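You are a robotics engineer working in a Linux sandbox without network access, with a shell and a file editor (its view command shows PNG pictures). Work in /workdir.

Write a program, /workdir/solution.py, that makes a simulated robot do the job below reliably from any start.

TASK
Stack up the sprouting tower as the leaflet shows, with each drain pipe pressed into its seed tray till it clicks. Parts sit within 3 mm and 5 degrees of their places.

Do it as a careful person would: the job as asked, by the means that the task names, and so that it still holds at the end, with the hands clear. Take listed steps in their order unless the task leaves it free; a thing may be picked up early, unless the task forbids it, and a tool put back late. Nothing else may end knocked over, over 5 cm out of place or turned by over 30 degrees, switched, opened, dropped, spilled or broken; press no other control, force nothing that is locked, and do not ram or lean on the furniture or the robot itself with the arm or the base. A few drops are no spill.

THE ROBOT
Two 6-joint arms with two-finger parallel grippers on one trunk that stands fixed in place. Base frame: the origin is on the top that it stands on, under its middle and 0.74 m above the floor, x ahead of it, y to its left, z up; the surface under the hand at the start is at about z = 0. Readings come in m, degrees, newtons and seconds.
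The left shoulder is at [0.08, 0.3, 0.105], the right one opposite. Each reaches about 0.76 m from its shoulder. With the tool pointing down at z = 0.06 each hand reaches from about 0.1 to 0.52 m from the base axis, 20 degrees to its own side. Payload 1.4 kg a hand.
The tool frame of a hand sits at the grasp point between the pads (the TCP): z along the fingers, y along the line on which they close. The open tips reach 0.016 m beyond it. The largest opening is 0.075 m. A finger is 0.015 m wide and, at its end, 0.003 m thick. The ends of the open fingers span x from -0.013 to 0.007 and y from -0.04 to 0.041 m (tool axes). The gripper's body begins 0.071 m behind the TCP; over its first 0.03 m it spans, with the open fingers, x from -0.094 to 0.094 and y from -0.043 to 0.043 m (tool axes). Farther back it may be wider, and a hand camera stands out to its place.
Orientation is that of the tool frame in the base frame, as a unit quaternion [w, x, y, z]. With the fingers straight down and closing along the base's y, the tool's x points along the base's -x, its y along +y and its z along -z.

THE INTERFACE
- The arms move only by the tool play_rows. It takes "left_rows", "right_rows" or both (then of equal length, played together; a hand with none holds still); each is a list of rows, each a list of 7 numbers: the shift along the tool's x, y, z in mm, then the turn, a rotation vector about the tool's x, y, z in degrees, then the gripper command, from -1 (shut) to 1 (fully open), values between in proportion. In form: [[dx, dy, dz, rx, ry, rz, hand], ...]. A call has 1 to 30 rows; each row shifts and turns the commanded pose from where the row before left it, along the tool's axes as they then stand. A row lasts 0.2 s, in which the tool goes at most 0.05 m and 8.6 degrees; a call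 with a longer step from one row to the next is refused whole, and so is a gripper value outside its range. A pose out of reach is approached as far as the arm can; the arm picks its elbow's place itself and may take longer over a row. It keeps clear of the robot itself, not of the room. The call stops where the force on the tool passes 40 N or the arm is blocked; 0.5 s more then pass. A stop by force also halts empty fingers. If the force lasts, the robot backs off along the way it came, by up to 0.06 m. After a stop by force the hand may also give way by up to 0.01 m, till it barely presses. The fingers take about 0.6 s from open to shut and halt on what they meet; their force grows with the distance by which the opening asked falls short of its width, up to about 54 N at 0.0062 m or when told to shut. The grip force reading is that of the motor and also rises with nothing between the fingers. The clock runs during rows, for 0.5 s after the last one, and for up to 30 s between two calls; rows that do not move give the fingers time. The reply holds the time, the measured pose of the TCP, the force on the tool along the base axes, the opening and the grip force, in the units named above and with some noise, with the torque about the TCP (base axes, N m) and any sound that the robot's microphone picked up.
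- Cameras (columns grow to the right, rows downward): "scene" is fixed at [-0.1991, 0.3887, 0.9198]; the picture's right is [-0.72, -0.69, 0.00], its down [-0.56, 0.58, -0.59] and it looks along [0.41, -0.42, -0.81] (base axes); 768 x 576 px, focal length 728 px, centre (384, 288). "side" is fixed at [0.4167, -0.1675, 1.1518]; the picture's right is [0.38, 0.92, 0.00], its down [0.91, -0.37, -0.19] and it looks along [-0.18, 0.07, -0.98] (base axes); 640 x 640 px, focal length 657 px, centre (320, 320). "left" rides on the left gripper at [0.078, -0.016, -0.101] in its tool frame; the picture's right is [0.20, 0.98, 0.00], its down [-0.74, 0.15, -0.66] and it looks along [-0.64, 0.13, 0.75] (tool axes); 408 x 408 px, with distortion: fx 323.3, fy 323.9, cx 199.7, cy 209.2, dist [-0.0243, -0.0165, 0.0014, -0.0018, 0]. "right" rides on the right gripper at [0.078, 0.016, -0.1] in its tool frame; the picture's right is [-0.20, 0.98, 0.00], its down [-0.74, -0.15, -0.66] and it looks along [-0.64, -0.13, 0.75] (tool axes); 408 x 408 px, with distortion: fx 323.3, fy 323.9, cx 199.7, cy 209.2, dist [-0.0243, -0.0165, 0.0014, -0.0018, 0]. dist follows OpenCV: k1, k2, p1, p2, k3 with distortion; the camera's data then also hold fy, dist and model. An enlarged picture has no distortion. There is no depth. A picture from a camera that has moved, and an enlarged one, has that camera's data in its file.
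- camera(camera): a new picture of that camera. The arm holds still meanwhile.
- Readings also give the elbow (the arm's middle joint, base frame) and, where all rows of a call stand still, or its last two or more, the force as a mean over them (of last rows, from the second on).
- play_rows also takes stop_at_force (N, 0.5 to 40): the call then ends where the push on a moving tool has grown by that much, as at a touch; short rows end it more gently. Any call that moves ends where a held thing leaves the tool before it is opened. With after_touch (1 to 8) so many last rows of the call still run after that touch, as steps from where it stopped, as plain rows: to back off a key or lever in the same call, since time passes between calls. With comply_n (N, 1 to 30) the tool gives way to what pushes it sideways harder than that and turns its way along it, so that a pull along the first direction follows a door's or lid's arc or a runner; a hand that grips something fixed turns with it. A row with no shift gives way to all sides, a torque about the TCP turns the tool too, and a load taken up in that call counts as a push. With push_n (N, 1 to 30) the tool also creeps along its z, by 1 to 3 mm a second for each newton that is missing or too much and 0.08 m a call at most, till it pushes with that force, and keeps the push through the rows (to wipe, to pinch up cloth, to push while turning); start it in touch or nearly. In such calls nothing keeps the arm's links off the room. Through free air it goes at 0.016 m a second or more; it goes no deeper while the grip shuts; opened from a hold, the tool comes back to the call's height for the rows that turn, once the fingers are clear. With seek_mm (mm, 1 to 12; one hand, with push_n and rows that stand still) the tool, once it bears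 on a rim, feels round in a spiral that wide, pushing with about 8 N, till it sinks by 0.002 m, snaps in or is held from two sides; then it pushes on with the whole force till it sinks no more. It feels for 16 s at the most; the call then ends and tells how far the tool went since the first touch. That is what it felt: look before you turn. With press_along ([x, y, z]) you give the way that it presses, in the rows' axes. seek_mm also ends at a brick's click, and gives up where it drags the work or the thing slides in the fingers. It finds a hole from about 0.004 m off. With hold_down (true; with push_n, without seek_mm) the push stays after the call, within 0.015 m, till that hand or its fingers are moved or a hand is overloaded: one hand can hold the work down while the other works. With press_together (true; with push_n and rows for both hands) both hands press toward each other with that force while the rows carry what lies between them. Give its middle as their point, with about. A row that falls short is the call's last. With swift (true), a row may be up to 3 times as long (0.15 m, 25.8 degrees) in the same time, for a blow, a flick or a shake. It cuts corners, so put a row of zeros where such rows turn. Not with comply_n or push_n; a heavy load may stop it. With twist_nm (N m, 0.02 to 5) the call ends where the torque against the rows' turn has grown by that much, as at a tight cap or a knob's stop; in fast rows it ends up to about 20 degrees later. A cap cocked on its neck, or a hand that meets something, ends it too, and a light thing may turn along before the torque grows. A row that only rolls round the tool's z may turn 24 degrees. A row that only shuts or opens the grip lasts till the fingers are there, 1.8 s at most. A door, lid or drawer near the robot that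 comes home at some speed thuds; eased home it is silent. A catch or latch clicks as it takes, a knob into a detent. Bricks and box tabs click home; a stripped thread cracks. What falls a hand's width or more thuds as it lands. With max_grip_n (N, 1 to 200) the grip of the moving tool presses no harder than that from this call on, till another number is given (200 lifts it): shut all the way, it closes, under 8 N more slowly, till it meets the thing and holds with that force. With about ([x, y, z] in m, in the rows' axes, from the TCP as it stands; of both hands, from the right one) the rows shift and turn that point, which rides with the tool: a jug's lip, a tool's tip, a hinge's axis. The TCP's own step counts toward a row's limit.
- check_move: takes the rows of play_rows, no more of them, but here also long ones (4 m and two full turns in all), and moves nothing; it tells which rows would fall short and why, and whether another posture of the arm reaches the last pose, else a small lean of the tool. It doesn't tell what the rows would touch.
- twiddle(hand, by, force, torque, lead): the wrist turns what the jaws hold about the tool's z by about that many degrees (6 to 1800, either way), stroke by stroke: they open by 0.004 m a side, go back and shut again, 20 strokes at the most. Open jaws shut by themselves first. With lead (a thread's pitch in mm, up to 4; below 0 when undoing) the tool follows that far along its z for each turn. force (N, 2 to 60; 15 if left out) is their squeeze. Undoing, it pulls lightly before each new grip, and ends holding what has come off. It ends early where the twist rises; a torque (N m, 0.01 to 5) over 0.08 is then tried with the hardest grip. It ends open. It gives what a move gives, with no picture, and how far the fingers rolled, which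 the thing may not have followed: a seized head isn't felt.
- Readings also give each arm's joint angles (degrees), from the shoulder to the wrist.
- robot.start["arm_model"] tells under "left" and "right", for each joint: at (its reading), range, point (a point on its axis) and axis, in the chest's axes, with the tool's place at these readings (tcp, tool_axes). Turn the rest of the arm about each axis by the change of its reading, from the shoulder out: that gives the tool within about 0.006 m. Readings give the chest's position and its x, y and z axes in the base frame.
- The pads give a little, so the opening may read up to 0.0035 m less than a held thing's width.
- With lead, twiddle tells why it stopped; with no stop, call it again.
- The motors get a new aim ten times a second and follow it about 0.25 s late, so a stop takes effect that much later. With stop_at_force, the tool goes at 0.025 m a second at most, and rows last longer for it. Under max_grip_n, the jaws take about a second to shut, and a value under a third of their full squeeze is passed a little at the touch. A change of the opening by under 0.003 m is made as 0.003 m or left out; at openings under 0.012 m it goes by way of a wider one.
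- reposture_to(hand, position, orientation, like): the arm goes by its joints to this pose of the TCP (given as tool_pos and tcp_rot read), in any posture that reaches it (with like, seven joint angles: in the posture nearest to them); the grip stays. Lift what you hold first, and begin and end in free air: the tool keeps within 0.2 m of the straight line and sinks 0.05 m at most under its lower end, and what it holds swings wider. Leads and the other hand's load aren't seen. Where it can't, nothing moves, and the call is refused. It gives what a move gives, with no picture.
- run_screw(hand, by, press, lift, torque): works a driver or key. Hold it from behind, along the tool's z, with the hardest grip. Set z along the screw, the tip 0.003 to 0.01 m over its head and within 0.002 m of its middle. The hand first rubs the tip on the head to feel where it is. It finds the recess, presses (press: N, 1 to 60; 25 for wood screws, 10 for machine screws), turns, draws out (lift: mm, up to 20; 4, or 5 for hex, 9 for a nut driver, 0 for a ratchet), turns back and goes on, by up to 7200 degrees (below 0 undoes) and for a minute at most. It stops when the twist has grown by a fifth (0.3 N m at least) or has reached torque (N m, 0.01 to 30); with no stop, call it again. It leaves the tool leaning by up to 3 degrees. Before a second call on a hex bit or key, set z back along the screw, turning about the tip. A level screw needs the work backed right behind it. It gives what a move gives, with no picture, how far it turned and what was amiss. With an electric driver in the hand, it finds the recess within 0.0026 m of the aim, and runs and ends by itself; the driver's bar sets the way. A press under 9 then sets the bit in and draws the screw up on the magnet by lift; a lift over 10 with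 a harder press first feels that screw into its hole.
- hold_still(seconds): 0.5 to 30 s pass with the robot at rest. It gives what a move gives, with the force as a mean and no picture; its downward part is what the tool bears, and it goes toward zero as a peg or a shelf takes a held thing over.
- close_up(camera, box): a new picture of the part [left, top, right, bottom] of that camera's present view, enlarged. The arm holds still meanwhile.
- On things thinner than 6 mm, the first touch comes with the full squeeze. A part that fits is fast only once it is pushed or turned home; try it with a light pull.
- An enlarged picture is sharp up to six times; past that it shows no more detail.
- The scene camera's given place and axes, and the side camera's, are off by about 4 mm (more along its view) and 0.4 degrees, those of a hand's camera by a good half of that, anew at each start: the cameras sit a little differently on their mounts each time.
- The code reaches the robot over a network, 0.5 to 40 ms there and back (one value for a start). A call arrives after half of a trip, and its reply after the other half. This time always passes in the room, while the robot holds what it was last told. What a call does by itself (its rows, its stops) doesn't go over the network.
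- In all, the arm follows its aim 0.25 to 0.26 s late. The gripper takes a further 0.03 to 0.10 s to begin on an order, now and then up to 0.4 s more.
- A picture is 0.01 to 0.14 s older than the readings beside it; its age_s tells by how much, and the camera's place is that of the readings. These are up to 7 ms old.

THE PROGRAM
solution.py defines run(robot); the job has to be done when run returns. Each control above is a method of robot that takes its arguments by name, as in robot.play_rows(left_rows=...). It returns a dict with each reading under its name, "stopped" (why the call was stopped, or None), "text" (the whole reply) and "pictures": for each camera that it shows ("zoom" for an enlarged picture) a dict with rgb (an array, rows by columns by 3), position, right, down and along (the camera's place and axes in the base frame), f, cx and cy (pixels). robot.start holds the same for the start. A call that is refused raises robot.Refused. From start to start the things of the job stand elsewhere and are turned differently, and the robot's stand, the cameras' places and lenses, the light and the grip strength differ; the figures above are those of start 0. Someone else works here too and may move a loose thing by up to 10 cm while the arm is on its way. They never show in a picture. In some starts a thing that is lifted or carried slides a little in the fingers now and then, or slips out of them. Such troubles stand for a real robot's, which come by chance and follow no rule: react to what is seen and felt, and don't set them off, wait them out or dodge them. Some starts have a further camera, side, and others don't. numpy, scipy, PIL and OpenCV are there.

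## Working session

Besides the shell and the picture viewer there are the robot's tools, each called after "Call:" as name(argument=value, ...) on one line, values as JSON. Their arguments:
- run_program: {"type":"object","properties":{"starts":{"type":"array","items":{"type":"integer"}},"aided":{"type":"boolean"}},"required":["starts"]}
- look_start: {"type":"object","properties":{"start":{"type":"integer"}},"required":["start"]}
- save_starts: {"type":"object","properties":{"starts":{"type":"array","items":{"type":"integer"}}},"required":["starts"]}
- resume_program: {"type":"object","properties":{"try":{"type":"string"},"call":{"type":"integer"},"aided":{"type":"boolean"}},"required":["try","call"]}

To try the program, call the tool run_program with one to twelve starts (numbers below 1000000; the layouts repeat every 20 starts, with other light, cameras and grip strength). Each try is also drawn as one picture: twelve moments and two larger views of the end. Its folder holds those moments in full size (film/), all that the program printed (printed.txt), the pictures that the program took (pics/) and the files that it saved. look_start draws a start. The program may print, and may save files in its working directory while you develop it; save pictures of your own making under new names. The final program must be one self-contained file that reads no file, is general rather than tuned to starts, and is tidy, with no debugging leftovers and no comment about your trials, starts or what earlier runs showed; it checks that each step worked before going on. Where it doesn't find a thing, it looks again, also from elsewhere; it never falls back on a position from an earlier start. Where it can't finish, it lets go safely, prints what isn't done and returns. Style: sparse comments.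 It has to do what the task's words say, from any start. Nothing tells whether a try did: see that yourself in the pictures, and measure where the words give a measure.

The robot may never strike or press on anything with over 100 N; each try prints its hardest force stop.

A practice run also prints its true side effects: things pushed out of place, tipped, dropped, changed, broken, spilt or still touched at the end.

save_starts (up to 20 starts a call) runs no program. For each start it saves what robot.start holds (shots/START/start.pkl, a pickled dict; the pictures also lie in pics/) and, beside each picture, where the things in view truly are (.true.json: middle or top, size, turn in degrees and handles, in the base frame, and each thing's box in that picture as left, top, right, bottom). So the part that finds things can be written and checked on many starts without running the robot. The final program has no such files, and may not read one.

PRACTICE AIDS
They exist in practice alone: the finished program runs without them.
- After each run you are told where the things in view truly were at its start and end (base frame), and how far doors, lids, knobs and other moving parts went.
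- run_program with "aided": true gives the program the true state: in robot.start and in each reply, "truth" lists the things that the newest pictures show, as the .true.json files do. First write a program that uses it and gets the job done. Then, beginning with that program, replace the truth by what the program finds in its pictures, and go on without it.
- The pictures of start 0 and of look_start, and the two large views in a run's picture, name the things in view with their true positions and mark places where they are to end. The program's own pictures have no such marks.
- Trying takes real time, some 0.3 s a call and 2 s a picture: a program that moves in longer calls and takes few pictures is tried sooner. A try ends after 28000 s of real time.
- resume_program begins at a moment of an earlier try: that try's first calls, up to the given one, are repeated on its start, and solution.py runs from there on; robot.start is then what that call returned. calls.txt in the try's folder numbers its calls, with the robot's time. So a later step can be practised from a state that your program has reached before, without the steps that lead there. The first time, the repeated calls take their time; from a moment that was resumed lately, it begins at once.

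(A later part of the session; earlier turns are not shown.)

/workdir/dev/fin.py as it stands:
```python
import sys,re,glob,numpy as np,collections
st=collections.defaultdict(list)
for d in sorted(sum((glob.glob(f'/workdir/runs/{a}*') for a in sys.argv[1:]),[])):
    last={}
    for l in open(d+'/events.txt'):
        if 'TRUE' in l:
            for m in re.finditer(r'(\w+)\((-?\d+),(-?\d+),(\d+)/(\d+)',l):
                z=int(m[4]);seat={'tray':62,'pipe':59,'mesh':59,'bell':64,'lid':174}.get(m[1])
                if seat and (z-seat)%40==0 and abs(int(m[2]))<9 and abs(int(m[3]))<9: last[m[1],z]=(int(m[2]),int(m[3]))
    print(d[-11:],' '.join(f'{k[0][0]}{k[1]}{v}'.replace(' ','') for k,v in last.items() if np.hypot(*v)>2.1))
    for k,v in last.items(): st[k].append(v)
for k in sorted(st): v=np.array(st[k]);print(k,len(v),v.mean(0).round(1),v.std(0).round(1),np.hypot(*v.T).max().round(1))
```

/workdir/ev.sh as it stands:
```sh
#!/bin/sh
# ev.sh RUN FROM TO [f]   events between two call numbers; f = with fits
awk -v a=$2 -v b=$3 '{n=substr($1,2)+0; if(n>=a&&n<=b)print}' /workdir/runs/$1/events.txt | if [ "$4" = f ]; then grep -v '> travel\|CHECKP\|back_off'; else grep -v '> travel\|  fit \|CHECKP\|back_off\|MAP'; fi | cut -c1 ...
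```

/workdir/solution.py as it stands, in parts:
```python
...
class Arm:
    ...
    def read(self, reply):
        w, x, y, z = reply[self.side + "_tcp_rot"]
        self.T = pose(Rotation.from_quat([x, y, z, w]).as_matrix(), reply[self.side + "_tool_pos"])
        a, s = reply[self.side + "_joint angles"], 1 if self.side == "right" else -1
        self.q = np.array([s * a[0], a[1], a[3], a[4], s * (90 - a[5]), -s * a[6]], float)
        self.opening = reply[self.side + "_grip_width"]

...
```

Call:
run_program(starts=[174,182,136,150,94,68,161,163,164,165,166,175], aided=true)

```text
start 174: the program ran to its end; ended at 1185 s after 1193 calls; force stops 0; side effects: none; picture: runs/030_start174/film.png
truly, at the start (base frame, m): sprouter basin middle [0.374, -0.069, 0.023], turned 148.0 degrees; seed tray middle [0.258, 0.243, 0.032], turned 89.0 degrees; seed mesh middle [0.437, -0.253, 0.017], turned -90.0 degrees; siphon bell middle [0.26, 0.137, 0.022], turned -90.0 degrees; seed tray middle [0.474, 0.265, 0.031], turned 59.0 degrees; seed mesh middle [0.495, -0.442, 0.017], turned -7.0 degrees; siphon bell middle [0.26, 0.093, 0.022], turned -90.0 degrees; seed tray middle [0.437, 0.093, 0.032], turned -90.0 degrees; seed mesh middle [0.262, -0.47, 0.016], turned -137.0 degrees; siphon bell middle [0.26, 0.049, 0.022], turned -90.0 degrees; sprouter lid middle [0.305, -0.243, 0.024], turned 99.0 degrees; drain pipe middle [0.297, 0.052, 0.015], turned -61.0 degrees; drain pipe middle [0.208, 0.15, 0.012], turned -161.0 degrees; drain pipe middle [0.353, 0.054, 0.015], turned 13.0 degrees; sprouting tower mesh board middle [0.365, -0.325, 0.004], turned -90.0 degrees; sprouting tower tray board middle [0.365, 0.165, 0.009], turned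 -90.0 degrees
truly, at the end (base frame, m): sprouter basin middle [0.374, -0.069, 0.023], turned 148.0 degrees; seed tray middle [0.375, -0.069, 0.062], turned 58.0 degrees; seed mesh middle [0.376, -0.069, 0.059], turned -61.0 degrees; siphon bell middle [0.375, -0.068, 0.144], turned -119.0 degrees; seed tray middle [0.374, -0.068, 0.142], turned -40.0 degrees; seed mesh middle [0.374, -0.068, 0.139], turned 54.0 degrees; siphon bell middle [0.374, -0.069, 0.104], turned -120.0 degrees; seed tray middle [0.374, -0.069, 0.102], turned -100.0 degrees; seed mesh middle [0.374, -0.068, 0.099], turned -46.0 degrees; siphon bell middle [0.375, -0.069, 0.064], turned -110.0 degrees; sprouter lid middle [0.374, -0.069, 0.174], turned 119.0 degrees; drain pipe middle [0.374, -0.068, 0.139], turned 62.0 degrees; drain pipe middle [0.374, -0.069, 0.099], turned 170.0 degrees; drain pipe middle [0.375, -0.069, 0.059], turned 54.0 degrees; address label middle [0.3, 0.59, 0.075], turned -90.0 degrees; sprouting tower mesh board middle [0.365, -0.325, 0.004], turned -90.0 degrees
cpu 74

start 182: the program ran to its end; ended at 1114 s after 1041 calls; force stops 0; side effects: none; picture: runs/030_start182/film.png
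truly, at the start (base frame, m): sprouter basin middle [0.267, -0.064, 0.023], turned -176.0 degrees; seed tray middle [0.263, 0.244, 0.032], turned 30.0 degrees; seed mesh middle [0.376, -0.213, 0.017], turned -13.0 degrees; siphon bell middle [0.21, 0.137, 0.022], turned -90.0 degrees; seed tray middle [0.447, 0.256, 0.031], turned 71.0 degrees; seed mesh middle [0.376, -0.434, 0.017], turned -139.0 degrees; siphon bell middle [0.21, 0.093, 0.022], turned -90.0 degrees; seed tray middle [0.387, 0.093, 0.032], turned -90.0 degrees; seed mesh middle [0.181, -0.39, 0.017], turned 104.0 degrees; siphon bell middle [0.21, 0.049, 0.022], turned -90.0 degrees; sprouter lid middle [0.234, -0.246, 0.024], turned -91.0 degrees; drain pipe middle [0.27, 0.137, 0.022], turned -90.0 degrees; drain pipe middle [0.276, 0.072, 0.015], turned 136.0 degrees; drain pipe middle [0.256, 0.015, 0.007], turned -94.0 degrees; sprouting tower mesh board middle [0.306, -0.319, 0.004], turned -91.0 degrees; sprouting tower tray board middle [0.315, 0.165, 0.009], turned -90.0 degrees
truly, at the end (base frame, m): sprouter basin middle [0.267, -0.064, 0.023], turned -176.0 degrees; seed tray middle [0.266, -0.064, 0.062], turned 11.0 degrees; seed mesh middle [0.267, -0.064, 0.059], turned 26.0 degrees; siphon bell middle [0.267, -0.063, 0.144], turned -109.0 degrees; seed tray middle [0.267, -0.064, 0.142], turned 14.0 degrees; seed mesh middle [0.267, -0.064, 0.099], turned -69.0 degrees; siphon bell middle [0.267, -0.064, 0.104], turned -110.0 degrees; seed tray middle [0.266, -0.064, 0.102], turned -111.0 degrees; seed mesh middle [0.267, -0.064, 0.139], turned -146.0 degrees; siphon bell middle [0.267, -0.064, 0.064], turned -99.0 degrees; sprouter lid middle [0.267, -0.064, 0.174],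 turned -31.0 degrees; drain pipe middle [0.267, -0.064, 0.139], turned -102.0 degrees; drain pipe middle [0.266, -0.064, 0.099], turned 85.0 degrees; drain pipe middle [0.266, -0.064, 0.059], turned -135.0 degrees; address label middle [0.25, 0.59, 0.075], turned -90.0 degrees; label feeder middle [0.276, 0.59, 0.038], turned -90.0 degrees
[729] Setback: the tray lies otherwise than thought
cpu 93

start 136: the program ran to its end; ended at 862 s after 908 calls; force stops 0; side effects: none; picture: runs/030_start136/film.png
truly, at the start (base frame, m): sprouter basin middle [0.321, -0.112, 0.023], turned 171.0 degrees; seed tray middle [0.266, 0.2, 0.032], turned 167.0 degrees; seed mesh middle [0.416, -0.297, 0.017], turned -95.0 degrees; siphon bell middle [0.26, 0.087, 0.022], turned -90.0 degrees; seed tray middle [0.442, 0.218, 0.032], turned -91.0 degrees; seed mesh middle [0.467, -0.478, 0.016], turned -83.0 degrees; siphon bell middle [0.236, 0.045, 0.022], turned 2.0 degrees; seed tray middle [0.437, 0.043, 0.032], turned -90.0 degrees; seed mesh middle [0.239, -0.479, 0.017], turned 2.0 degrees; siphon bell middle [0.28, -0.013, 0.022], turned -169.0 degrees; sprouter lid middle [0.272, -0.284, 0.024], turned -95.0 degrees; drain pipe middle [0.32, 0.087, 0.022], turned -90.0 degrees; drain pipe middle [0.32, 0.043, 0.022], turned -90.0 degrees; drain pipe middle [0.284, 0.035, 0.016], turned -127.0 degrees; sprouting tower mesh board middle [0.338, -0.362, 0.004], turned -95.0 degrees; sprouting tower tray board middle [0.365, 0.115, 0.009], turned -90.0 degrees
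truly, at the end (base frame, m): sprouter basin middle [0.321, -0.112, 0.023], turned 171.0 degrees; seed tray middle [0.321, -0.112, 0.062], turned 147.0 degrees; seed mesh middle [0.32, -0.111, 0.099], turned -55.0 degrees; siphon bell middle [0.321, -0.111, 0.144], turned -109.0 degrees; seed tray middle [0.321, -0.112, 0.142], turned -92.0 degrees; seed mesh middle [0.32, -0.112, 0.139], turned -28.0 degrees; siphon bell middle [0.32, -0.111, 0.104], turned -18.0 degrees; seed tray middle [0.32, -0.112, 0.102], turned -121.0 degrees; seed mesh middle [0.322, -0.112, 0.059], turned 82.0 degrees; siphon bell middle [0.321, -0.112, 0.064], turned 152.0 degrees; sprouter lid middle [0.321, -0.111, 0.174], turned -45.0 degrees; drain pipe middle [0.32, -0.112, 0.099], turned -131.0 degrees; drain pipe middle [0.321, -0.112, 0.059], turned -108.0 degrees; drain pipe middle [0.321, -0.112, 0.139], turned 78.0 degrees; pepper relish jar middle [0.097, 0.535, 0.022], turned -99.0 degrees; label feeder middle [0.326, 0.54, 0.038], turned -90.0 degrees
cpu 62

start 150: the program ran to its end; ended at 1042 s after 1019 calls; force stops 0; side effects: none; picture: runs/030_start150/film.png
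truly, at the start (base frame, m): sprouter basin middle [0.321, -0.118, 0.023], turned 58.0 degrees; seed tray middle [0.232, 0.251, 0.029], turned -159.0 degrees; seed mesh middle [0.437, -0.303, 0.017], turned -90.0 degrees; siphon bell middle [0.276, 0.11, 0.022], turned -133.0 degrees; seed tray middle [0.492, 0.23, 0.029], turned 133.0 degrees; seed mesh middle [0.488, -0.491, 0.017], turned 162.0 degrees; siphon bell middle [0.26, 0.043, 0.022], turned -90.0 degrees; seed tray middle [0.437, 0.043, 0.032], turned -90.0 degrees; seed mesh middle [0.283, -0.504, 0.017], turned 38.0 degrees; siphon bell middle [0.26, -0.001, 0.022], turned -90.0 degrees; sprouter lid middle [0.245, -0.335, 0.024], turned 60.0 degrees; drain pipe middle [0.295, 0.058, 0.015], turned -121.0 degrees; drain pipe middle [0.339, 0.045, 0.015], turned -38.0 degrees; drain pipe middle [0.219, 0.156, 0.012], turned 172.0 degrees; sprouting tower mesh board middle [0.365, -0.375, 0.004], turned -90.0 degrees; sprouting tower tray board middle [0.365, 0.115, 0.009], turned -90.0 degrees
truly, at the end (base frame, m): sprouter basin middle [0.321, -0.118, 0.023], turned 58.0 degrees; seed tray middle [0.321, -0.119, 0.062], turned 161.0 degrees; seed mesh middle [0.321, -0.119, 0.099], turned -51.0 degrees; siphon bell middle [0.32, -0.119, 0.144], turned -153.0 degrees; seed tray middle [0.32, -0.118, 0.142], turned 23.0 degrees; seed mesh middle [0.32, -0.118, 0.139], turned -127.0 degrees; siphon bell middle [0.321, -0.119, 0.104], turned -112.0 degrees; seed tray middle [0.321, -0.119, 0.102], turned -112.0 degrees; seed mesh middle [0.322, -0.119, 0.059], turned 118.0 degrees; siphon bell middle [0.322, -0.119, 0.064], turned -101.0 degrees; sprouter lid middle [0.321, -0.118, 0.174],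 turned 130.0 degrees; drain pipe middle [0.321, -0.119, 0.099], turned 55.0 degrees; drain pipe middle [0.32, -0.118, 0.139], turned 158.0 degrees; drain pipe middle [0.321, -0.119, 0.059], turned -91.0 degrees; address label middle [0.3, 0.54, 0.075], turned -90.0 degrees; berry jam jar middle [0.179, 0.535, 0.022], turned -81.0 degrees
[671] Setback: the pipe lies otherwise than thought
cpu 75

start 94: the program ran to its end; ended at 1186 s after 1187 calls; force stops 0; side effects: none; picture: runs/030_start94/film.png
truly, at the start (base frame, m): sprouter basin middle [0.374, -0.069, 0.023], turned 148.0 degrees; seed tray middle [0.258, 0.243, 0.032], turned 89.0 degrees; seed mesh middle [0.437, -0.253, 0.017], turned -90.0 degrees; siphon bell middle [0.26, 0.137, 0.022], turned -90.0 degrees; seed tray middle [0.474, 0.265, 0.031], turned 59.0 degrees; seed mesh middle [0.495, -0.442, 0.017], turned -7.0 degrees; siphon bell middle [0.26, 0.093, 0.022], turned -90.0 degrees; seed tray middle [0.437, 0.093, 0.032], turned -90.0 degrees; seed mesh middle [0.262, -0.47, 0.016], turned -137.0 degrees; siphon bell middle [0.26, 0.049, 0.022], turned -90.0 degrees; sprouter lid middle [0.305, -0.243, 0.024], turned 99.0 degrees; drain pipe middle [0.297, 0.052, 0.015], turned -61.0 degrees; drain pipe middle [0.208, 0.15, 0.012], turned -161.0 degrees; drain pipe middle [0.353, 0.054, 0.015], turned 13.0 degrees; sprouting tower mesh board middle [0.365, -0.325, 0.004], turned -90.0 degrees; sprouting tower tray board middle [0.365, 0.165, 0.009], turned -90.0 degrees
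truly, at the end (base frame, m): sprouter basin middle [0.374, -0.069, 0.023], turned 148.0 degrees; seed tray middle [0.374, -0.07, 0.062], turned 52.0 degrees; seed mesh middle [0.374, -0.07, 0.059], turned -61.0 degrees; siphon bell middle [0.374, -0.069, 0.144], turned -122.0 degrees; seed tray middle [0.374, -0.069, 0.142], turned -53.0 degrees; seed mesh middle [0.374, -0.069, 0.139], turned 54.0 degrees; siphon bell middle [0.373, -0.07, 0.104], turned -119.0 degrees; seed tray middle [0.373, -0.069, 0.102], turned -97.0 degrees; seed mesh middle [0.373, -0.07, 0.099], turned -46.0 degrees; siphon bell middle [0.375, -0.069, 0.064], turned -110.0 degrees; sprouter lid middle [0.374, -0.068, 0.174], turned 119.0 degrees; drain pipe middle [0.374, -0.069, 0.139], turned 51.0 degrees; drain pipe middle [0.373, -0.069, 0.099], turned 173.0 degrees; drain pipe middle [0.374, -0.07, 0.059], turned 110.0 degrees; address label middle [0.3, 0.59, 0.075], turned -90.0 degrees; label feeder middle [0.326, 0.59, 0.038], turned -90.0 degrees
[737] Setback: the tray has gone from its place
cpu 74

start 68: the program ran to its end; ended at 1160 s after 1123 calls; force stops 0; side effects: none; picture: runs/030_start68/film.png
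truly, at the start (base frame, m): sprouter basin middle [0.344, -0.181, 0.023], turned -120.0 degrees; seed tray middle [0.263, 0.17, 0.031], turned -56.0 degrees; seed mesh middle [0.405, -0.387, 0.017], turned 64.0 degrees; siphon bell middle [0.392, 0.108, 0.022], turned 85.0 degrees; seed tray middle [0.508, 0.136, 0.031], turned -93.0 degrees; seed mesh middle [0.446, -0.547, 0.017], turned 143.0 degrees; siphon bell middle [0.26, -0.007, 0.022], turned -90.0 degrees; seed tray middle [0.437, -0.007, 0.032], turned -90.0 degrees; seed mesh middle [0.221, -0.56, 0.016], turned 18.0 degrees; siphon bell middle [0.233, -0.051, 0.022], turned -120.0 degrees; sprouter lid middle [0.238, -0.386, 0.024], turned -40.0 degrees; drain pipe middle [0.296, -0.032, 0.015], turned -172.0 degrees; drain pipe middle [0.209, -0.036, 0.007], turned -21.0 degrees; drain pipe middle [0.338, -0.033, 0.015], turned 179.0 degrees; sprouting tower mesh board middle [0.356, -0.436, 0.004], turned -90.0 degrees; label feeder middle [0.326, 0.49, 0.038], turned -90.0 degrees
truly, at the end (base frame, m): sprouter basin middle [0.344, -0.181, 0.023], turned -120.0 degrees; seed tray middle [0.345, -0.181, 0.062], turned -129.0 degrees; seed mesh middle [0.345, -0.182, 0.099], turned 92.0 degrees; siphon bell middle [0.343, -0.18, 0.144], turned 55.0 degrees; seed tray middle [0.343, -0.181, 0.142], turned -143.0 degrees; seed mesh middle [0.343, -0.18, 0.139], turned -167.0 degrees; siphon bell middle [0.344, -0.181, 0.104], turned -120.0 degrees; seed tray middle [0.344, -0.181, 0.102], turned -113.0 degrees; seed mesh middle [0.346, -0.18, 0.059], turned 109.0 degrees; siphon bell middle [0.345, -0.18, 0.064], turned -139.0 degrees; sprouter lid middle [0.343, -0.182, 0.174], turned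 20.0 degrees; drain pipe middle [0.345, -0.181, 0.059], turned -7.0 degrees; drain pipe middle [0.343, -0.181, 0.139], turned -96.0 degrees; drain pipe middle [0.344, -0.181, 0.099], turned -93.0 degrees; label feeder middle [0.326, 0.49, 0.038], turned -90.0 degrees; sprouting tower mesh board middle [0.356, -0.436, 0.004], turned -90.0 degrees
[690] Setback: the tray lies otherwise than thought
[701] Setback: the tray has gone from its place
cpu 83

start 161: the program ran to its end; ended at 1113 s after 1029 calls; force stops 0; side effects: none; picture: runs/030_start161/film.png
truly, at the start (base frame, m): sprouter basin middle [0.286, -0.124, 0.023], turned -90.0 degrees; seed tray middle [0.248, 0.21, 0.031], turned -18.0 degrees; seed mesh middle [0.411, -0.3, 0.017], turned -90.0 degrees; siphon bell middle [0.281, 0.089, 0.022], turned -176.0 degrees; seed tray middle [0.496, 0.255, 0.029], turned -10.0 degrees; seed mesh middle [0.39, -0.453, 0.017], turned -174.0 degrees; siphon bell middle [0.202, 0.085, 0.013], turned 79.0 degrees; seed tray middle [0.437, 0.043, 0.032], turned -90.0 degrees; seed mesh middle [0.224, -0.516, 0.016], turned 57.0 degrees; siphon bell middle [0.272, -0.009, 0.022], turned 148.0 degrees; sprouter lid middle [0.223, -0.294, 0.024], turned -54.0 degrees; drain pipe middle [0.35, 0.031, 0.015], turned 156.0 degrees; drain pipe middle [0.287, 0.052, 0.015], turned 149.0 degrees; drain pipe middle [0.32, -0.001, 0.022], turned -90.0 degrees; sprouting tower mesh board middle [0.339, -0.372, 0.004], turned -90.0 degrees; sprouting tower tray board middle [0.365, 0.115, 0.009], turned -90.0 degrees
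truly, at the end (base frame, m): sprouter basin middle [0.286, -0.124, 0.023], turned -90.0 degrees; seed tray middle [0.286, -0.125, 0.062], turned -59.0 degrees; seed mesh middle [0.287, -0.125, 0.059], turned -51.0 degrees; siphon bell middle [0.287, -0.125, 0.104], turned 164.0 degrees; seed tray middle [0.287, -0.125, 0.142], turned -59.0 degrees; seed mesh middle [0.287, -0.125, 0.099], turned -113.0 degrees; siphon bell middle [0.287, -0.125, 0.144], turned -41.0 degrees; seed tray middle [0.286, -0.125, 0.102], turned -70.0 degrees; seed mesh middle [0.287, -0.125, 0.139], turned 157.0 degrees; siphon bell middle [0.286, -0.125, 0.064], turned 138.0 degrees; sprouter lid middle [0.287, -0.125, 0.174], turned 16.0 degrees; drain pipe middle [0.286, -0.125, 0.099], turned 114.0 degrees; drain pipe middle [0.287, -0.125, 0.139], turned 153.0 degrees; drain pipe middle [0.286, -0.125, 0.059], turned -150.0 degrees; berry jam jar middle [0.179, 0.535, 0.022], turned -81.0 degrees; pepper relish jar middle [0.097, 0.535, 0.022], turned -99.0 degrees
cpu 91

start 163: the program ran to its end; ended at 1040 s after 1008 calls; force stops 0; side effects: none; picture: runs/030_start163/film.png
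truly, at the start (base frame, m): sprouter basin middle [0.282, -0.119, 0.023], turned -101.0 degrees; seed tray middle [0.314, 0.204, 0.032], turned -178.0 degrees; seed mesh middle [0.437, -0.303, 0.017], turned -90.0 degrees; siphon bell middle [0.26, 0.087, 0.022], turned -90.0 degrees; seed tray middle [0.477, 0.237, 0.03], turned -8.0 degrees; seed mesh middle [0.454, -0.462, 0.017], turned 86.0 degrees; siphon bell middle [0.26, 0.043, 0.022], turned -90.0 degrees; seed tray middle [0.437, 0.043, 0.032], turned -90.0 degrees; seed mesh middle [0.261, -0.457, 0.017], turned 107.0 degrees; siphon bell middle [0.26, -0.001, 0.022], turned -90.0 degrees; sprouter lid middle [0.222, -0.303, 0.023], turned -163.0 degrees; drain pipe middle [0.32, 0.087, 0.022], turned -90.0 degrees; drain pipe middle [0.411, 0.139, 0.015], turned 32.0 degrees; drain pipe middle [0.355, -0.064, 0.008], turned 90.0 degrees; sprouting tower mesh board middle [0.365, -0.375, 0.004], turned -90.0 degrees; sprouting tower tray board middle [0.365, 0.115, 0.009], turned -90.0 degrees
truly, at the end (base frame, m): sprouter basin middle [0.205, -0.089, 0.023], turned -101.0 degrees; seed tray middle [0.204, -0.09, 0.062], turned 152.0 degrees; seed mesh middle [0.205, -0.089, 0.099], turned -30.0 degrees; siphon bell middle [0.206, -0.089, 0.144], turned -90.0 degrees; seed tray middle [0.205, -0.089, 0.142], turned -119.0 degrees; seed mesh middle [0.206, -0.089, 0.139], turned 160.0 degrees; siphon bell middle [0.205, -0.089, 0.104], turned -70.0 degrees; seed tray middle [0.205, -0.089, 0.102], turned -100.0 degrees; seed mesh middle [0.205, -0.089, 0.059], turned -153.0 degrees; siphon bell middle [0.204, -0.09, 0.064], turned -49.0 degrees; sprouter lid middle [0.206, -0.089, 0.174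], turned -73.0 degrees; drain pipe middle [0.205, -0.089, 0.099], turned -77.0 degrees; drain pipe middle [0.205, -0.089, 0.139], turned -170.0 degrees; drain pipe middle [0.204, -0.09, 0.059], turned 65.0 degrees; pepper relish jar middle [0.097, 0.535, 0.022], turned -99.0 degrees; sprouting tower mesh board middle [0.365, -0.375, 0.004], turned -90.0 degrees
cpu 73

start 164: the program ran to its end; ended at 1032 s after 990 calls; force stops 0; side effects: none; picture: runs/030_start164/film.png
truly, at the start (base frame, m): sprouter basin middle [0.318, -0.132, 0.023], turned -29.0 degrees; seed tray middle [0.306, 0.222, 0.032], turned -174.0 degrees; seed mesh middle [0.397, -0.296, 0.017], turned -88.0 degrees; siphon bell middle [0.26, 0.087, 0.022], turned -90.0 degrees; seed tray middle [0.49, 0.214, 0.03], turned -62.0 degrees; seed mesh middle [0.423, -0.475, 0.017], turned -58.0 degrees; siphon bell middle [0.26, 0.043, 0.022], turned -90.0 degrees; seed tray middle [0.437, 0.043, 0.032], turned -90.0 degrees; seed mesh middle [0.248, -0.514, 0.016], turned 83.0 degrees; siphon bell middle [0.26, -0.001, 0.022], turned -90.0 degrees; sprouter lid middle [0.236, -0.324, 0.024], turned -162.0 degrees; drain pipe middle [0.222, 0.051, 0.01], turned 151.0 degrees; drain pipe middle [0.335, 0.133, 0.015], turned 131.0 degrees; drain pipe middle [0.32, -0.001, 0.022], turned -90.0 degrees; sprouting tower mesh board middle [0.327, -0.37, 0.004], turned -88.0 degrees; sprouting tower tray board middle [0.365, 0.115, 0.009], turned -90.0 degrees
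truly, at the end (base frame, m): sprouter basin middle [0.318, -0.132, 0.023], turned -29.0 degrees; seed tray middle [0.318, -0.133, 0.062], turned 147.0 degrees; seed mesh middle [0.318, -0.132, 0.059], turned -58.0 degrees; siphon bell middle [0.316, -0.133, 0.144], turned -132.0 degrees; seed tray middle [0.317, -0.132, 0.142], turned -142.0 degrees; seed mesh middle [0.317, -0.132, 0.139], turned -1.0 degrees; siphon bell middle [0.318, -0.132, 0.104], turned -120.0 degrees; seed tray middle [0.318, -0.132, 0.102], turned -119.0 degrees; seed mesh middle [0.318, -0.132, 0.099], turned 164.0 degrees; siphon bell middle [0.318, -0.133, 0.064], turned -120.0 degrees; sprouter lid middle [0.317, -0.133, 0.174], turned -162.0 degrees; drain pipe middle [0.317, -0.132, 0.139], turned 159.0 degrees; drain pipe middle [0.318, -0.132, 0.099], turned 57.0 degrees; drain pipe middle [0.318, -0.133, 0.059], turned -100.0 degrees; sprouting tower mesh board middle [0.327, -0.37, 0.004], turned -88.0 degrees
[722] Setback: no free path for the right arm
cpu 75

start 165: the program ran to its end; ended at 1053 s after 1102 calls; force stops 0; side effects: none; picture: runs/030_start165/film.png
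truly, at the start (base frame, m): sprouter basin middle [0.365, -0.12, 0.023], turned -42.0 degrees; seed tray middle [0.266, 0.244, 0.03], turned -78.0 degrees; seed mesh middle [0.407, -0.302, 0.017], turned -88.0 degrees; siphon bell middle [0.293, 0.105, 0.022], turned 75.0 degrees; seed tray middle [0.473, 0.193, 0.032], turned -96.0 degrees; seed mesh middle [0.461, -0.496, 0.017], turned 39.0 degrees; siphon bell middle [0.26, 0.043, 0.022], turned -90.0 degrees; seed tray middle [0.437, 0.043, 0.032], turned -90.0 degrees; seed mesh middle [0.266, -0.47, 0.017], turned 88.0 degrees; siphon bell middle [0.26, -0.001, 0.022], turned -90.0 degrees; sprouter lid middle [0.23, -0.315, 0.024], turned -12.0 degrees; drain pipe middle [0.337, 0.08, 0.015], turned -34.0 degrees; drain pipe middle [0.202, 0.153, 0.007], turned -117.0 degrees; drain pipe middle [0.348, 0.119, 0.015], turned -88.0 degrees; sprouting tower mesh board middle [0.338, -0.377, 0.004], turned -88.0 degrees; sprouting tower tray board middle [0.365, 0.115, 0.009], turned -90.0 degrees
truly, at the end (base frame, m): sprouter basin middle [0.365, -0.12, 0.023], turned -42.0 degrees; seed tray middle [0.365, -0.12, 0.062], turned -118.0 degrees; seed mesh middle [0.366, -0.12, 0.059], turned -59.0 degrees; siphon bell middle [0.364, -0.119, 0.144], turned 60.0 degrees; seed tray middle [0.365, -0.119, 0.142], turned -125.0 degrees; seed mesh middle [0.363, -0.119, 0.139], turned 90.0 degrees; siphon bell middle [0.365, -0.119, 0.104], turned -120.0 degrees; seed tray middle [0.365, -0.119, 0.102], turned -109.0 degrees; seed mesh middle [0.365, -0.12, 0.099], turned 157.0 degrees; siphon bell middle [0.365, -0.121, 0.064], turned -120.0 degrees; sprouter lid middle [0.365, -0.119, 0.174], turned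 59.0 degrees; drain pipe middle [0.365, -0.12, 0.059], turned 141.0 degrees; drain pipe middle [0.365, -0.119, 0.139], turned -165.0 degrees; drain pipe middle [0.365, -0.119, 0.099], turned 141.0 degrees; address label middle [0.3, 0.54, 0.075], turned -90.0 degrees; berry jam jar middle [0.179, 0.535, 0.022], turned -81.0 degrees
cpu 72

start 166: the program ran to its end; ended at 911 s after 926 calls; force stops 0; side effects: none; picture: runs/030_start166/film.png
truly, at the start (base frame, m): sprouter basin middle [0.295, -0.127, 0.023], turned -82.0 degrees; seed tray middle [0.299, 0.228, 0.032], turned -111.0 degrees; seed mesh middle [0.437, -0.303, 0.017], turned -90.0 degrees; siphon bell middle [0.239, 0.092, 0.022], turned -157.0 degrees; seed tray middle [0.496, 0.225, 0.029], turned 162.0 degrees; seed mesh middle [0.477, -0.459, 0.017], turned 145.0 degrees; siphon bell middle [0.26, 0.043, 0.022], turned -90.0 degrees; seed tray middle [0.437, 0.043, 0.032], turned -90.0 degrees; seed mesh middle [0.278, -0.513, 0.017], turned -47.0 degrees; siphon bell middle [0.26, -0.001, 0.022], turned -90.0 degrees; sprouter lid middle [0.283, -0.344, 0.024], turned -106.0 degrees; drain pipe middle [0.32, 0.087, 0.022], turned -90.0 degrees; drain pipe middle [0.32, 0.043, 0.022], turned -90.0 degrees; drain pipe middle [0.351, -0.009, 0.015], turned -32.0 degrees; sprouting tower mesh board middle [0.365, -0.375, 0.004], turned -90.0 degrees; sprouting tower tray board middle [0.365, 0.115, 0.009], turned -90.0 degrees
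truly, at the end (base frame, m): sprouter basin middle [0.295, -0.127, 0.023], turned -82.0 degrees; seed tray middle [0.295, -0.127, 0.062], turned -131.0 degrees; seed mesh middle [0.296, -0.127, 0.059], turned -50.0 degrees; siphon bell middle [0.296, -0.128, 0.144], turned 173.0 degrees; seed tray middle [0.295, -0.127, 0.142], turned 45.0 degrees; seed mesh middle [0.295, -0.128, 0.139], turned -156.0 degrees; siphon bell middle [0.294, -0.127, 0.104], turned -110.0 degrees; seed tray middle [0.294, -0.127, 0.102], turned -121.0 degrees; seed mesh middle [0.295, -0.127, 0.099], turned 42.0 degrees; siphon bell middle [0.295, -0.127, 0.064], turned -109.0 degrees; sprouter lid middle [0.294, -0.127, 0.174], turned -56.0 degrees; drain pipe middle [0.294, -0.127, 0.099], turned -151.0 degrees; drain pipe middle [0.295, -0.127, 0.059], turned -159.0 degrees; drain pipe middle [0.295, -0.127, 0.139], turned -136.0 degrees; sprouting tower mesh board middle [0.365, -0.375, 0.004], turned -90.0 degrees
[516] Setback: the tray has gone from its place
cpu 81

start 175: the program ran to its end; ended at 1225 s after 1095 calls; force stops 0; side effects: none; picture: runs/030_start175/film.png
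truly, at the start (base frame, m): sprouter basin middle [0.359, -0.114, 0.023], turned -86.0 degrees; seed tray middle [0.245, 0.228, 0.03], turned -174.0 degrees; seed mesh middle [0.437, -0.303, 0.017], turned -90.0 degrees; siphon bell middle [0.286, 0.135, 0.022], turned -173.0 degrees; seed tray middle [0.444, 0.254, 0.032], turned -105.0 degrees; seed mesh middle [0.509, -0.457, 0.016], turned 77.0 degrees; siphon bell middle [0.212, 0.041, 0.013], turned -90.0 degrees; seed tray middle [0.437, 0.043, 0.032], turned -90.0 degrees; seed mesh middle [0.234, -0.473, 0.017], turned 90.0 degrees; siphon bell middle [0.214, -0.001, 0.013], turned -90.0 degrees; sprouter lid middle [0.259, -0.276, 0.024], turned 60.0 degrees; drain pipe middle [0.345, 0.075, 0.015], turned -26.0 degrees; drain pipe middle [0.448, 0.124, 0.015], turned -51.0 degrees; drain pipe middle [0.397, 0.157, 0.015], turned 74.0 degrees; sprouting tower mesh board middle [0.365, -0.375, 0.004], turned -90.0 degrees; sprouting tower tray board middle [0.365, 0.115, 0.009], turned -90.0 degrees
truly, at the end (base frame, m): sprouter basin middle [0.359, -0.114, 0.023], turned -86.0 degrees; seed tray middle [0.36, -0.115, 0.062], turned 136.0 degrees; seed mesh middle [0.359, -0.113, 0.099], turned -60.0 degrees; siphon bell middle [0.359, -0.115, 0.064], turned 158.0 degrees; seed tray middle [0.36, -0.114, 0.142], turned 135.0 degrees; seed mesh middle [0.359, -0.114, 0.139], turned 127.0 degrees; siphon bell middle [0.359, -0.113, 0.144], turned -158.0 degrees; seed tray middle [0.359, -0.114, 0.102], turned -99.0 degrees; seed mesh middle [0.36, -0.115, 0.059], turned 169.0 degrees; siphon bell middle [0.359, -0.114, 0.104], turned 45.0 degrees; sprouter lid middle [0.361, -0.114, 0.174],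 turned 50.0 degrees; drain pipe middle [0.36, -0.114, 0.139], turned 110.0 degrees; drain pipe middle [0.359, -0.114, 0.099], turned 43.0 degrees; drain pipe middle [0.36, -0.115, 0.059], turned 150.0 degrees; label feeder middle [0.326, 0.54, 0.038], turned -90.0 degrees; sprouting tower mesh board middle [0.365, -0.375, 0.004], turned -90.0 degrees
[759] Setback: the pipe is not where it was
cpu 80
```

```bash
cd /workdir; python3 dev/fin.py 030 | grep -v "182)\|214)\|179)"; python3 dev/placeerr.py 030; grep -n "basin@" runs/030_start163/events.txt | cut -c1-220 | head; W=170 ./ev.sh 030_start163 20 90 | cut -c1-200 | head -60; grep -n -B8 -A8 "no free path" runs/030_start164/events.txt | cut -c1-170
```

```text
30_start136 l214(4,-2)
30_start150 
30_start161 
30_start163 
30_start164 b144(-2,-1)
30_start165 m139(-2,1) l214(4,-1)
30_start166 
30_start174 
30_start175 
30_start182 
030_start68 m59(2,1) m179(-2,-1)
030_start94 
('bell', 64) 12 [ 0.2 -0.4] [0.6 0.6] 1.4
('bell', 104) 12 [-0.2 -0.1] [0.6 0.6] 1.4
('bell', 144) 12 [-0.1  0.2] [1.  0.9] 2.2
('lid', 174) 12 [0.1 0. ] [0.9 0.7] 2.0
('mesh', 59) 12 [ 0.8 -0.2] [0.7 0.6] 2.2
('mesh', 99) 12 [ 0.  -0.1] [0.6 0.8] 1.4
('mesh', 139) 12 [-0.3  0.1] [0.8 0.6] 2.2
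('pipe', 59) 12 [ 0.1 -0.5] [0.6 0.5] 1.4
('pipe', 99) 12 [-0.3 -0.1] [0.5 0.5] 1.0
('pipe', 139) 12 [-0.1  0.1] [0.6 0.5] 1.4
('tray', 62) 12 [ 0.1 -0.5] [0.6 0.5] 1.4
('tray', 102) 12 [-0.3 -0.1] [0.5 0.5] 1.0
('tray', 142) 12 [-0.1  0.1] [0.6 0.5] 1.4
030_start175 406 right k 2 below [ 1 -1] -> [ 1 -1] inw [0.7 0.5] after [0 0] err lat/dep [-0.5 -1.7] look [0.1, 1.6, 0.3] 4
1 12 err lat,dep mean [-0.15  0.71] sd [0.56 0.39] below moved [0. 0.] inw [0. 0.] look [0.54 1.45 0.54] left 0.0 slope on inw 
2 12 err lat,dep mean [-0.59 -0.39] sd [0.35 0.76] below moved [0. 0.] inw [0.71 0.26] look [0.45 1.46 0.65] left 0.0 slope on inw [np.float64(-0.06), np.float64(-2.15)]
3 12 err lat,dep mean [0.1  0.22] sd [0.73 0.67] below moved [0.26 0.1 ] inw [0.54 0.22] look [0.58 1.29 0.66] left 0.0 slope on inw [np.float64(0.42), np.float64(-1.09)]
4 12 err lat,dep mean [-0.03  0.27] sd [0.29 0.74] below moved [0.28 0.  ] inw [0.54 0.26] look [0.5  1.51 0.72] left 0.0 slope on inw [np.float64(-0.2), np.float64(-1.73)]
9:[40 36s] MAP (tray@[0.485 0.235 0.032]/6,53 tray@[0.448 0.04  0.032]/0,130 tray@[0.323 0.2   0.033]/0,120 lid@[ 0.236 -0.308  0.023]/8,180 mesh@[ 0.451 -0.306  0.018]/0,-133 mesh@[ 0.47  -0.466  0.017]/0,-126 mesh@[ 0.
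16:[47 55s]     TRUE basin@[ 0.205 -0.089  0.023]/0
119:[132 147s] MAP (tray@[0.485 0.235 0.032]/6,53 tray@[0.448 0.04  0.032]/0,130 lid@[ 0.236 -0.308  0.023]/8,180 mesh@[ 0.451 -0.306  0.018]/0,-133 mesh@[ 0.47  -0.466  0.017]/0,-126 mesh@[ 0.276 -0.462  0.017]/0,-138 b
220:[234 263s] MAP (tray@[0.485 0.235 0.032]/6,53 tray@[0.448 0.04  0.032]/0,130 lid@[ 0.236 -0.308  0.023]/8,180 mesh@[ 0.451 -0.306  0.018]/0,-133 mesh@[ 0.47  -0.466  0.017]/0,-126 mesh@[ 0.276 -0.462  0.017]/0,-138 b
312:[311 334s] MAP (tray@[0.485 0.235 0.032]/6,53 tray@[0.448 0.04  0.032]/0,130 lid@[ 0.236 -0.308  0.023]/8,180 mesh@[ 0.451 -0.306  0.018]/0,-133 mesh@[ 0.47  -0.466  0.017]/0,-126 bell@[ 0.271 -0.005  0.021]/0,88 bel
393:[373 382s] MAP (tray@[0.485 0.235 0.032]/6,53 tray@[0.448 0.04  0.032]/0,130 lid@[ 0.236 -0.308  0.023]/8,180 mesh@[ 0.451 -0.306  0.018]/0,-133 mesh@[ 0.47  -0.466  0.017]/0,-126 bell@[0.27  0.083 0.02 ]/0,113 bell@
477:[436 445s] MAP (tray@[0.485 0.235 0.032]/6,53 lid@[ 0.236 -0.308  0.023]/8,180 mesh@[ 0.451 -0.306  0.018]/0,-133 mesh@[ 0.47  -0.466  0.017]/0,-126 bell@[0.27  0.083 0.02 ]/0,113 bell@[0.271 0.038 0.02 ]/0,93 pipe@[
552:[510 518s] MAP (tray@[0.485 0.235 0.032]/6,53 lid@[ 0.236 -0.308  0.023]/8,180 mesh@[ 0.451 -0.306  0.018]/0,-133 mesh@[ 0.47  -0.466  0.017]/0,-126 bell@[0.27  0.083 0.02 ]/0,113 bell@[0.271 0.038 0.02 ]/0,93 pipe@[
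636:[581 582s] MAP (tray@[0.485 0.235 0.032]/6,53 lid@[ 0.236 -0.308  0.023]/8,180 mesh@[ 0.47  -0.466  0.017]/0,-126 bell@[0.27  0.083 0.02 ]/0,113 bell@[0.271 0.038 0.02 ]/0,93 pipe@[0.421 0.136 0.016]/99,94) TOWER (ba
719:[643 630s] MAP (tray@[0.485 0.235 0.032]/6,53 lid@[ 0.236 -0.308  0.023]/8,180 mesh@[ 0.47  -0.466  0.017]/0,-126 bell@[0.27  0.083 0.02 ]/0,113 pipe@[0.421 0.136 0.016]/99,94) TOWER (basin@[ 0.217 -0.093  0.023]/0,0
[24 36s] > survey {<<run_path>.Shape o <function Job.prepar
[40 36s] < survey None cpu 7.5
[40 36s] > survey {<<run_path>.Shape o <function Job.advanc
[42 36s] > survey (tray) <function Job.advanc
[44 36s] > fetch pipe@[ 0.367 -0.068  0.008]/99,9 right
[47 55s]     TRUE basin@[ 0.205 -0.089  0.023]/0
[48 55s] > sight right pipe@[ 0.354 -0.066  0.008]/99,9
[50 55s] < sight pipe@[ 0.353 -0.067  0.009]/100,10 cpu 0.7
[51 57s] > close_in right pipe@[ 0.353 -0.067  0.009]/100,10
[58 65s]     TRUE pipe@[ 0.356 -0.065  0.007]/99
[60 67s] < fetch right cpu 1.2
[60 67s] > set_down right
[60 67s] > resting_place right
[60 67s] < resting_place ([0.188 0.008 0.025] pipe@[0.203 0.01  0.008]/98,105) cpu 1.7
[62 77s]     TRUE pipe@[0.185 0.011 0.015]/98
[63 80s]     TRUE pipe@[0.186 0.012 0.007]/98
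[64 81s]     TRUE pipe@[0.186 0.012 0.008]/99
[65 84s]     TRUE pipe@[0.181 0.011 0.007]/98
[65 84s] > survey {<<run_path>.Shape o <function Job.advanc
[69 84s] > survey (tray) <function Job.advanc
[71 84s] > choose tray
[71 84s] < choose (tray@[0.323 0.2   0.033]/0,120 right hold9) cpu 0.2
[71 84s] > fetch tray@[0.323 0.2   0.033]/0,120 right
[74 93s] > sight right tray@[0.318 0.208 0.033]/0,120
[75 93s] < sight tray@[0.318 0.203 0.036]/1,-34 cpu 0.3
[76 94s] > close_in right tray@[0.318 0.203 0.036]/1,-34
807-[718 750s] < fetch left cpu 1.3
808-[718 750s] CHECKPOINT hand_over 718
809-[718 750s] > hand_over left
810-[718 750s] > meeting left right
811-[718 750s] < meeting ([-35.528 -17.164 110.739  65.998  -0.308 101.391] hold3 [0.024 0.003 0.011]) cpu 0.5
812-[718 750s] > travel left [-35.528 -17.164 110.739  65.998  -0.308 101.391]
813-[721 756s]      fit check_load pipe 0.79 n208 d0.34 moved [ 0.  0. -0.] 0.2
814-[722 757s] > travel right [ 60.859 -22.86  167.041 -52.087  -7.457 -89.388]
815:[722 757s] Setback: no free path for the right arm
816-[722 757s] > back_off
817-[722 757s] > survey (basin) <function Job.advanc
818-[724 757s] CHECKPOINT hand_over 724
819-[724 757s] > hand_over left
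820-[724 757s] > meeting left right
821-[724 757s] < meeting ([-24.439  19.998  81.747  58.203 -47.485  99.313] hold3 [0.024 0.003 0.01 ]) cpu 0.2
822-[724 757s] > travel left [-24.439  19.998  81.747  58.203 -47.485  99.313]
823-[727 766s]      fit check_load pipe 0.87 n208 d0.32 moved [-0.  -0.  -0.1] 0.1
```

View /workdir/runs/030_start163/film.png

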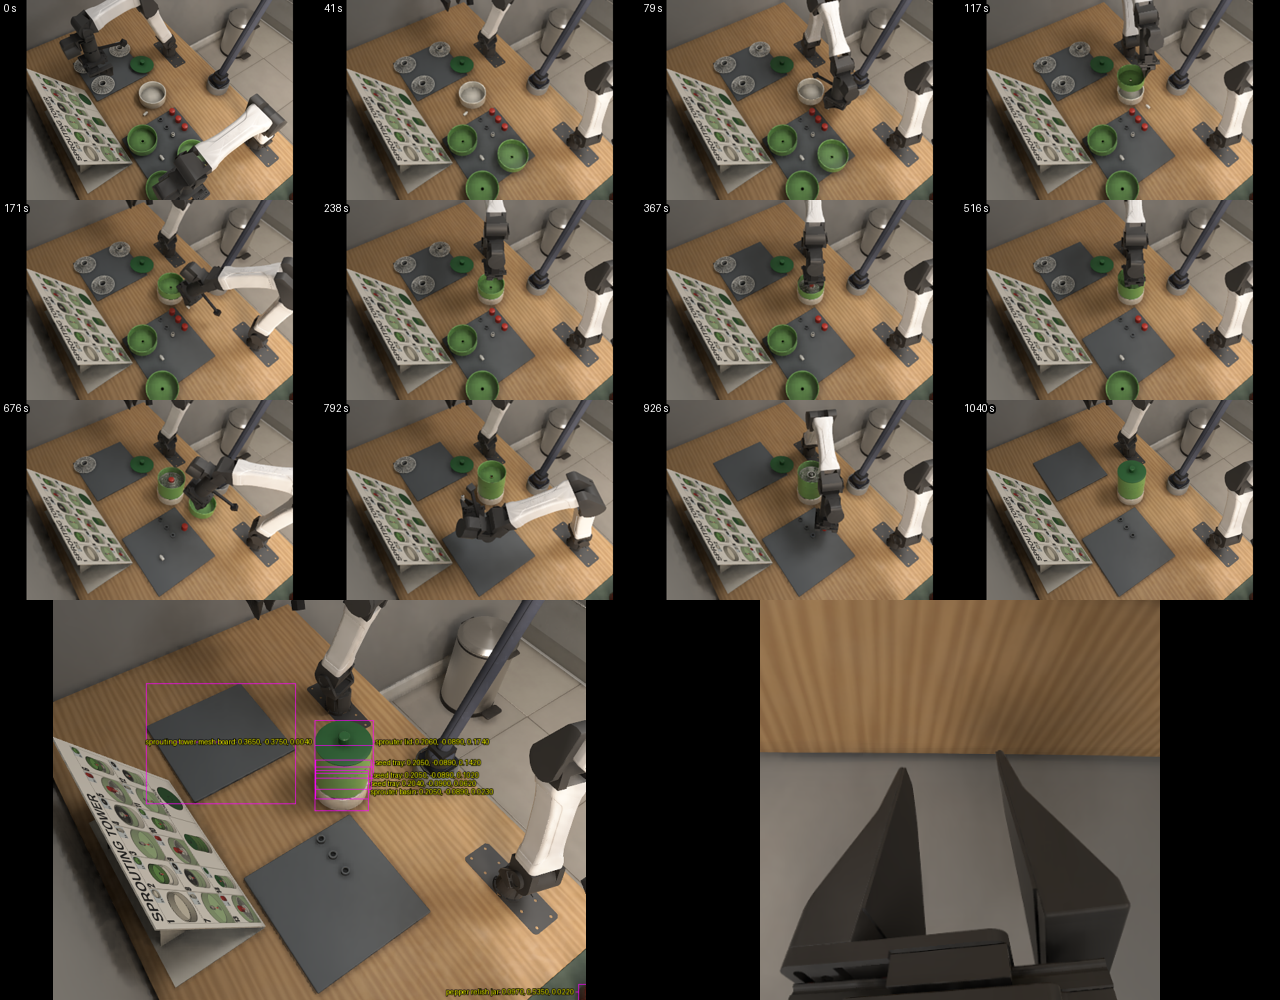

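```bash
cd /workdir && cat build.sh && sh build.sh final && wc solution.py && grep -n "print(" solution.py; grep -n "truth\|open(\|pickle\|imwrite\|\.save" solution.py; python3 -c "import ast;ast.parse(open('solution.py').read())"; python3 -m pyflakes solution.py 2>/dev/null; grep -n "#" solution.py | head -80
```

```text
cd /workdir; if [ "$1" = final ]; then cat src/*.py | grep -v '^ *print(f\?"   ' > solution.py; else cat src/*.py dev/hook.py > solution.py; fi; python3 -m py_compile solution.py
  2385  15929 123964 solution.py
2338:                print(f"{type(trouble).__name__}: {trouble}")
2383:            print("Not done: " + ", ".join(s.name for s in STEPS[n:]))
81:# ---------------------------------------------------------------- kinematics
143:# ---------------------------------------------------------------- shapes
320:# A finger in sections: z, its extent in x, and its inner and outer face in y (mm).
357:# ---------------------------------------------------------------- fitting shapes to pictures
650:# ---------------------------------------------------------------- one arm
654:SAG = np.array([0.0, 0.6, 2.0, 0.6, 0.0, 0.0])  # how much more it may take to raise a joint
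902:# ---------------------------------------------------------------- finding things
1107:# ---------------------------------------------------------------- planning
1333:# ---------------------------------------------------------------- the map of the room
1344:TABLE_END = -0.63  # the table reaches at least this far to the right, and a wall may stand where it ends
1513:# ---------------------------------------------------------------- the job
1518:OVER_THE_FINGERS = np.array([-0.48, 0, 0.88])  # where a hand's camera sees best
1520:HALF_HIDDEN = 0.48  # a fair score for a part that is on its way into its seat
1521:DETOUR = 20.0  # the cost of putting a part down on its way
1522:LEFT_HANDICAP = {TRAY: DETOUR, LID: DETOUR}  # at the tower the left arm is stretched far, and the right one watches badly
1635:    # ---- looking
1723:        room.tower = room.tower or known  # a fallen tray may hide the basin
1770:    # ---- choosing
1859:    # ---- taking
2057:    # ---- putting
2101:        if sunk:  # with its foot hidden, only its sideways place shows well
2132:        inward = 1.25 * inward - 0.9 * depth * (inward @ depth)  # the fit understates it, and is unsure along the line of sight
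2284:            gap += 1e-5 * (not options)  # the fingers may reach lower than the part
2318:    # ---- the steps
2349:            if shape is TRAY and len(self.tried) < 4:  # a part that is not on the map might get hemmed in
```

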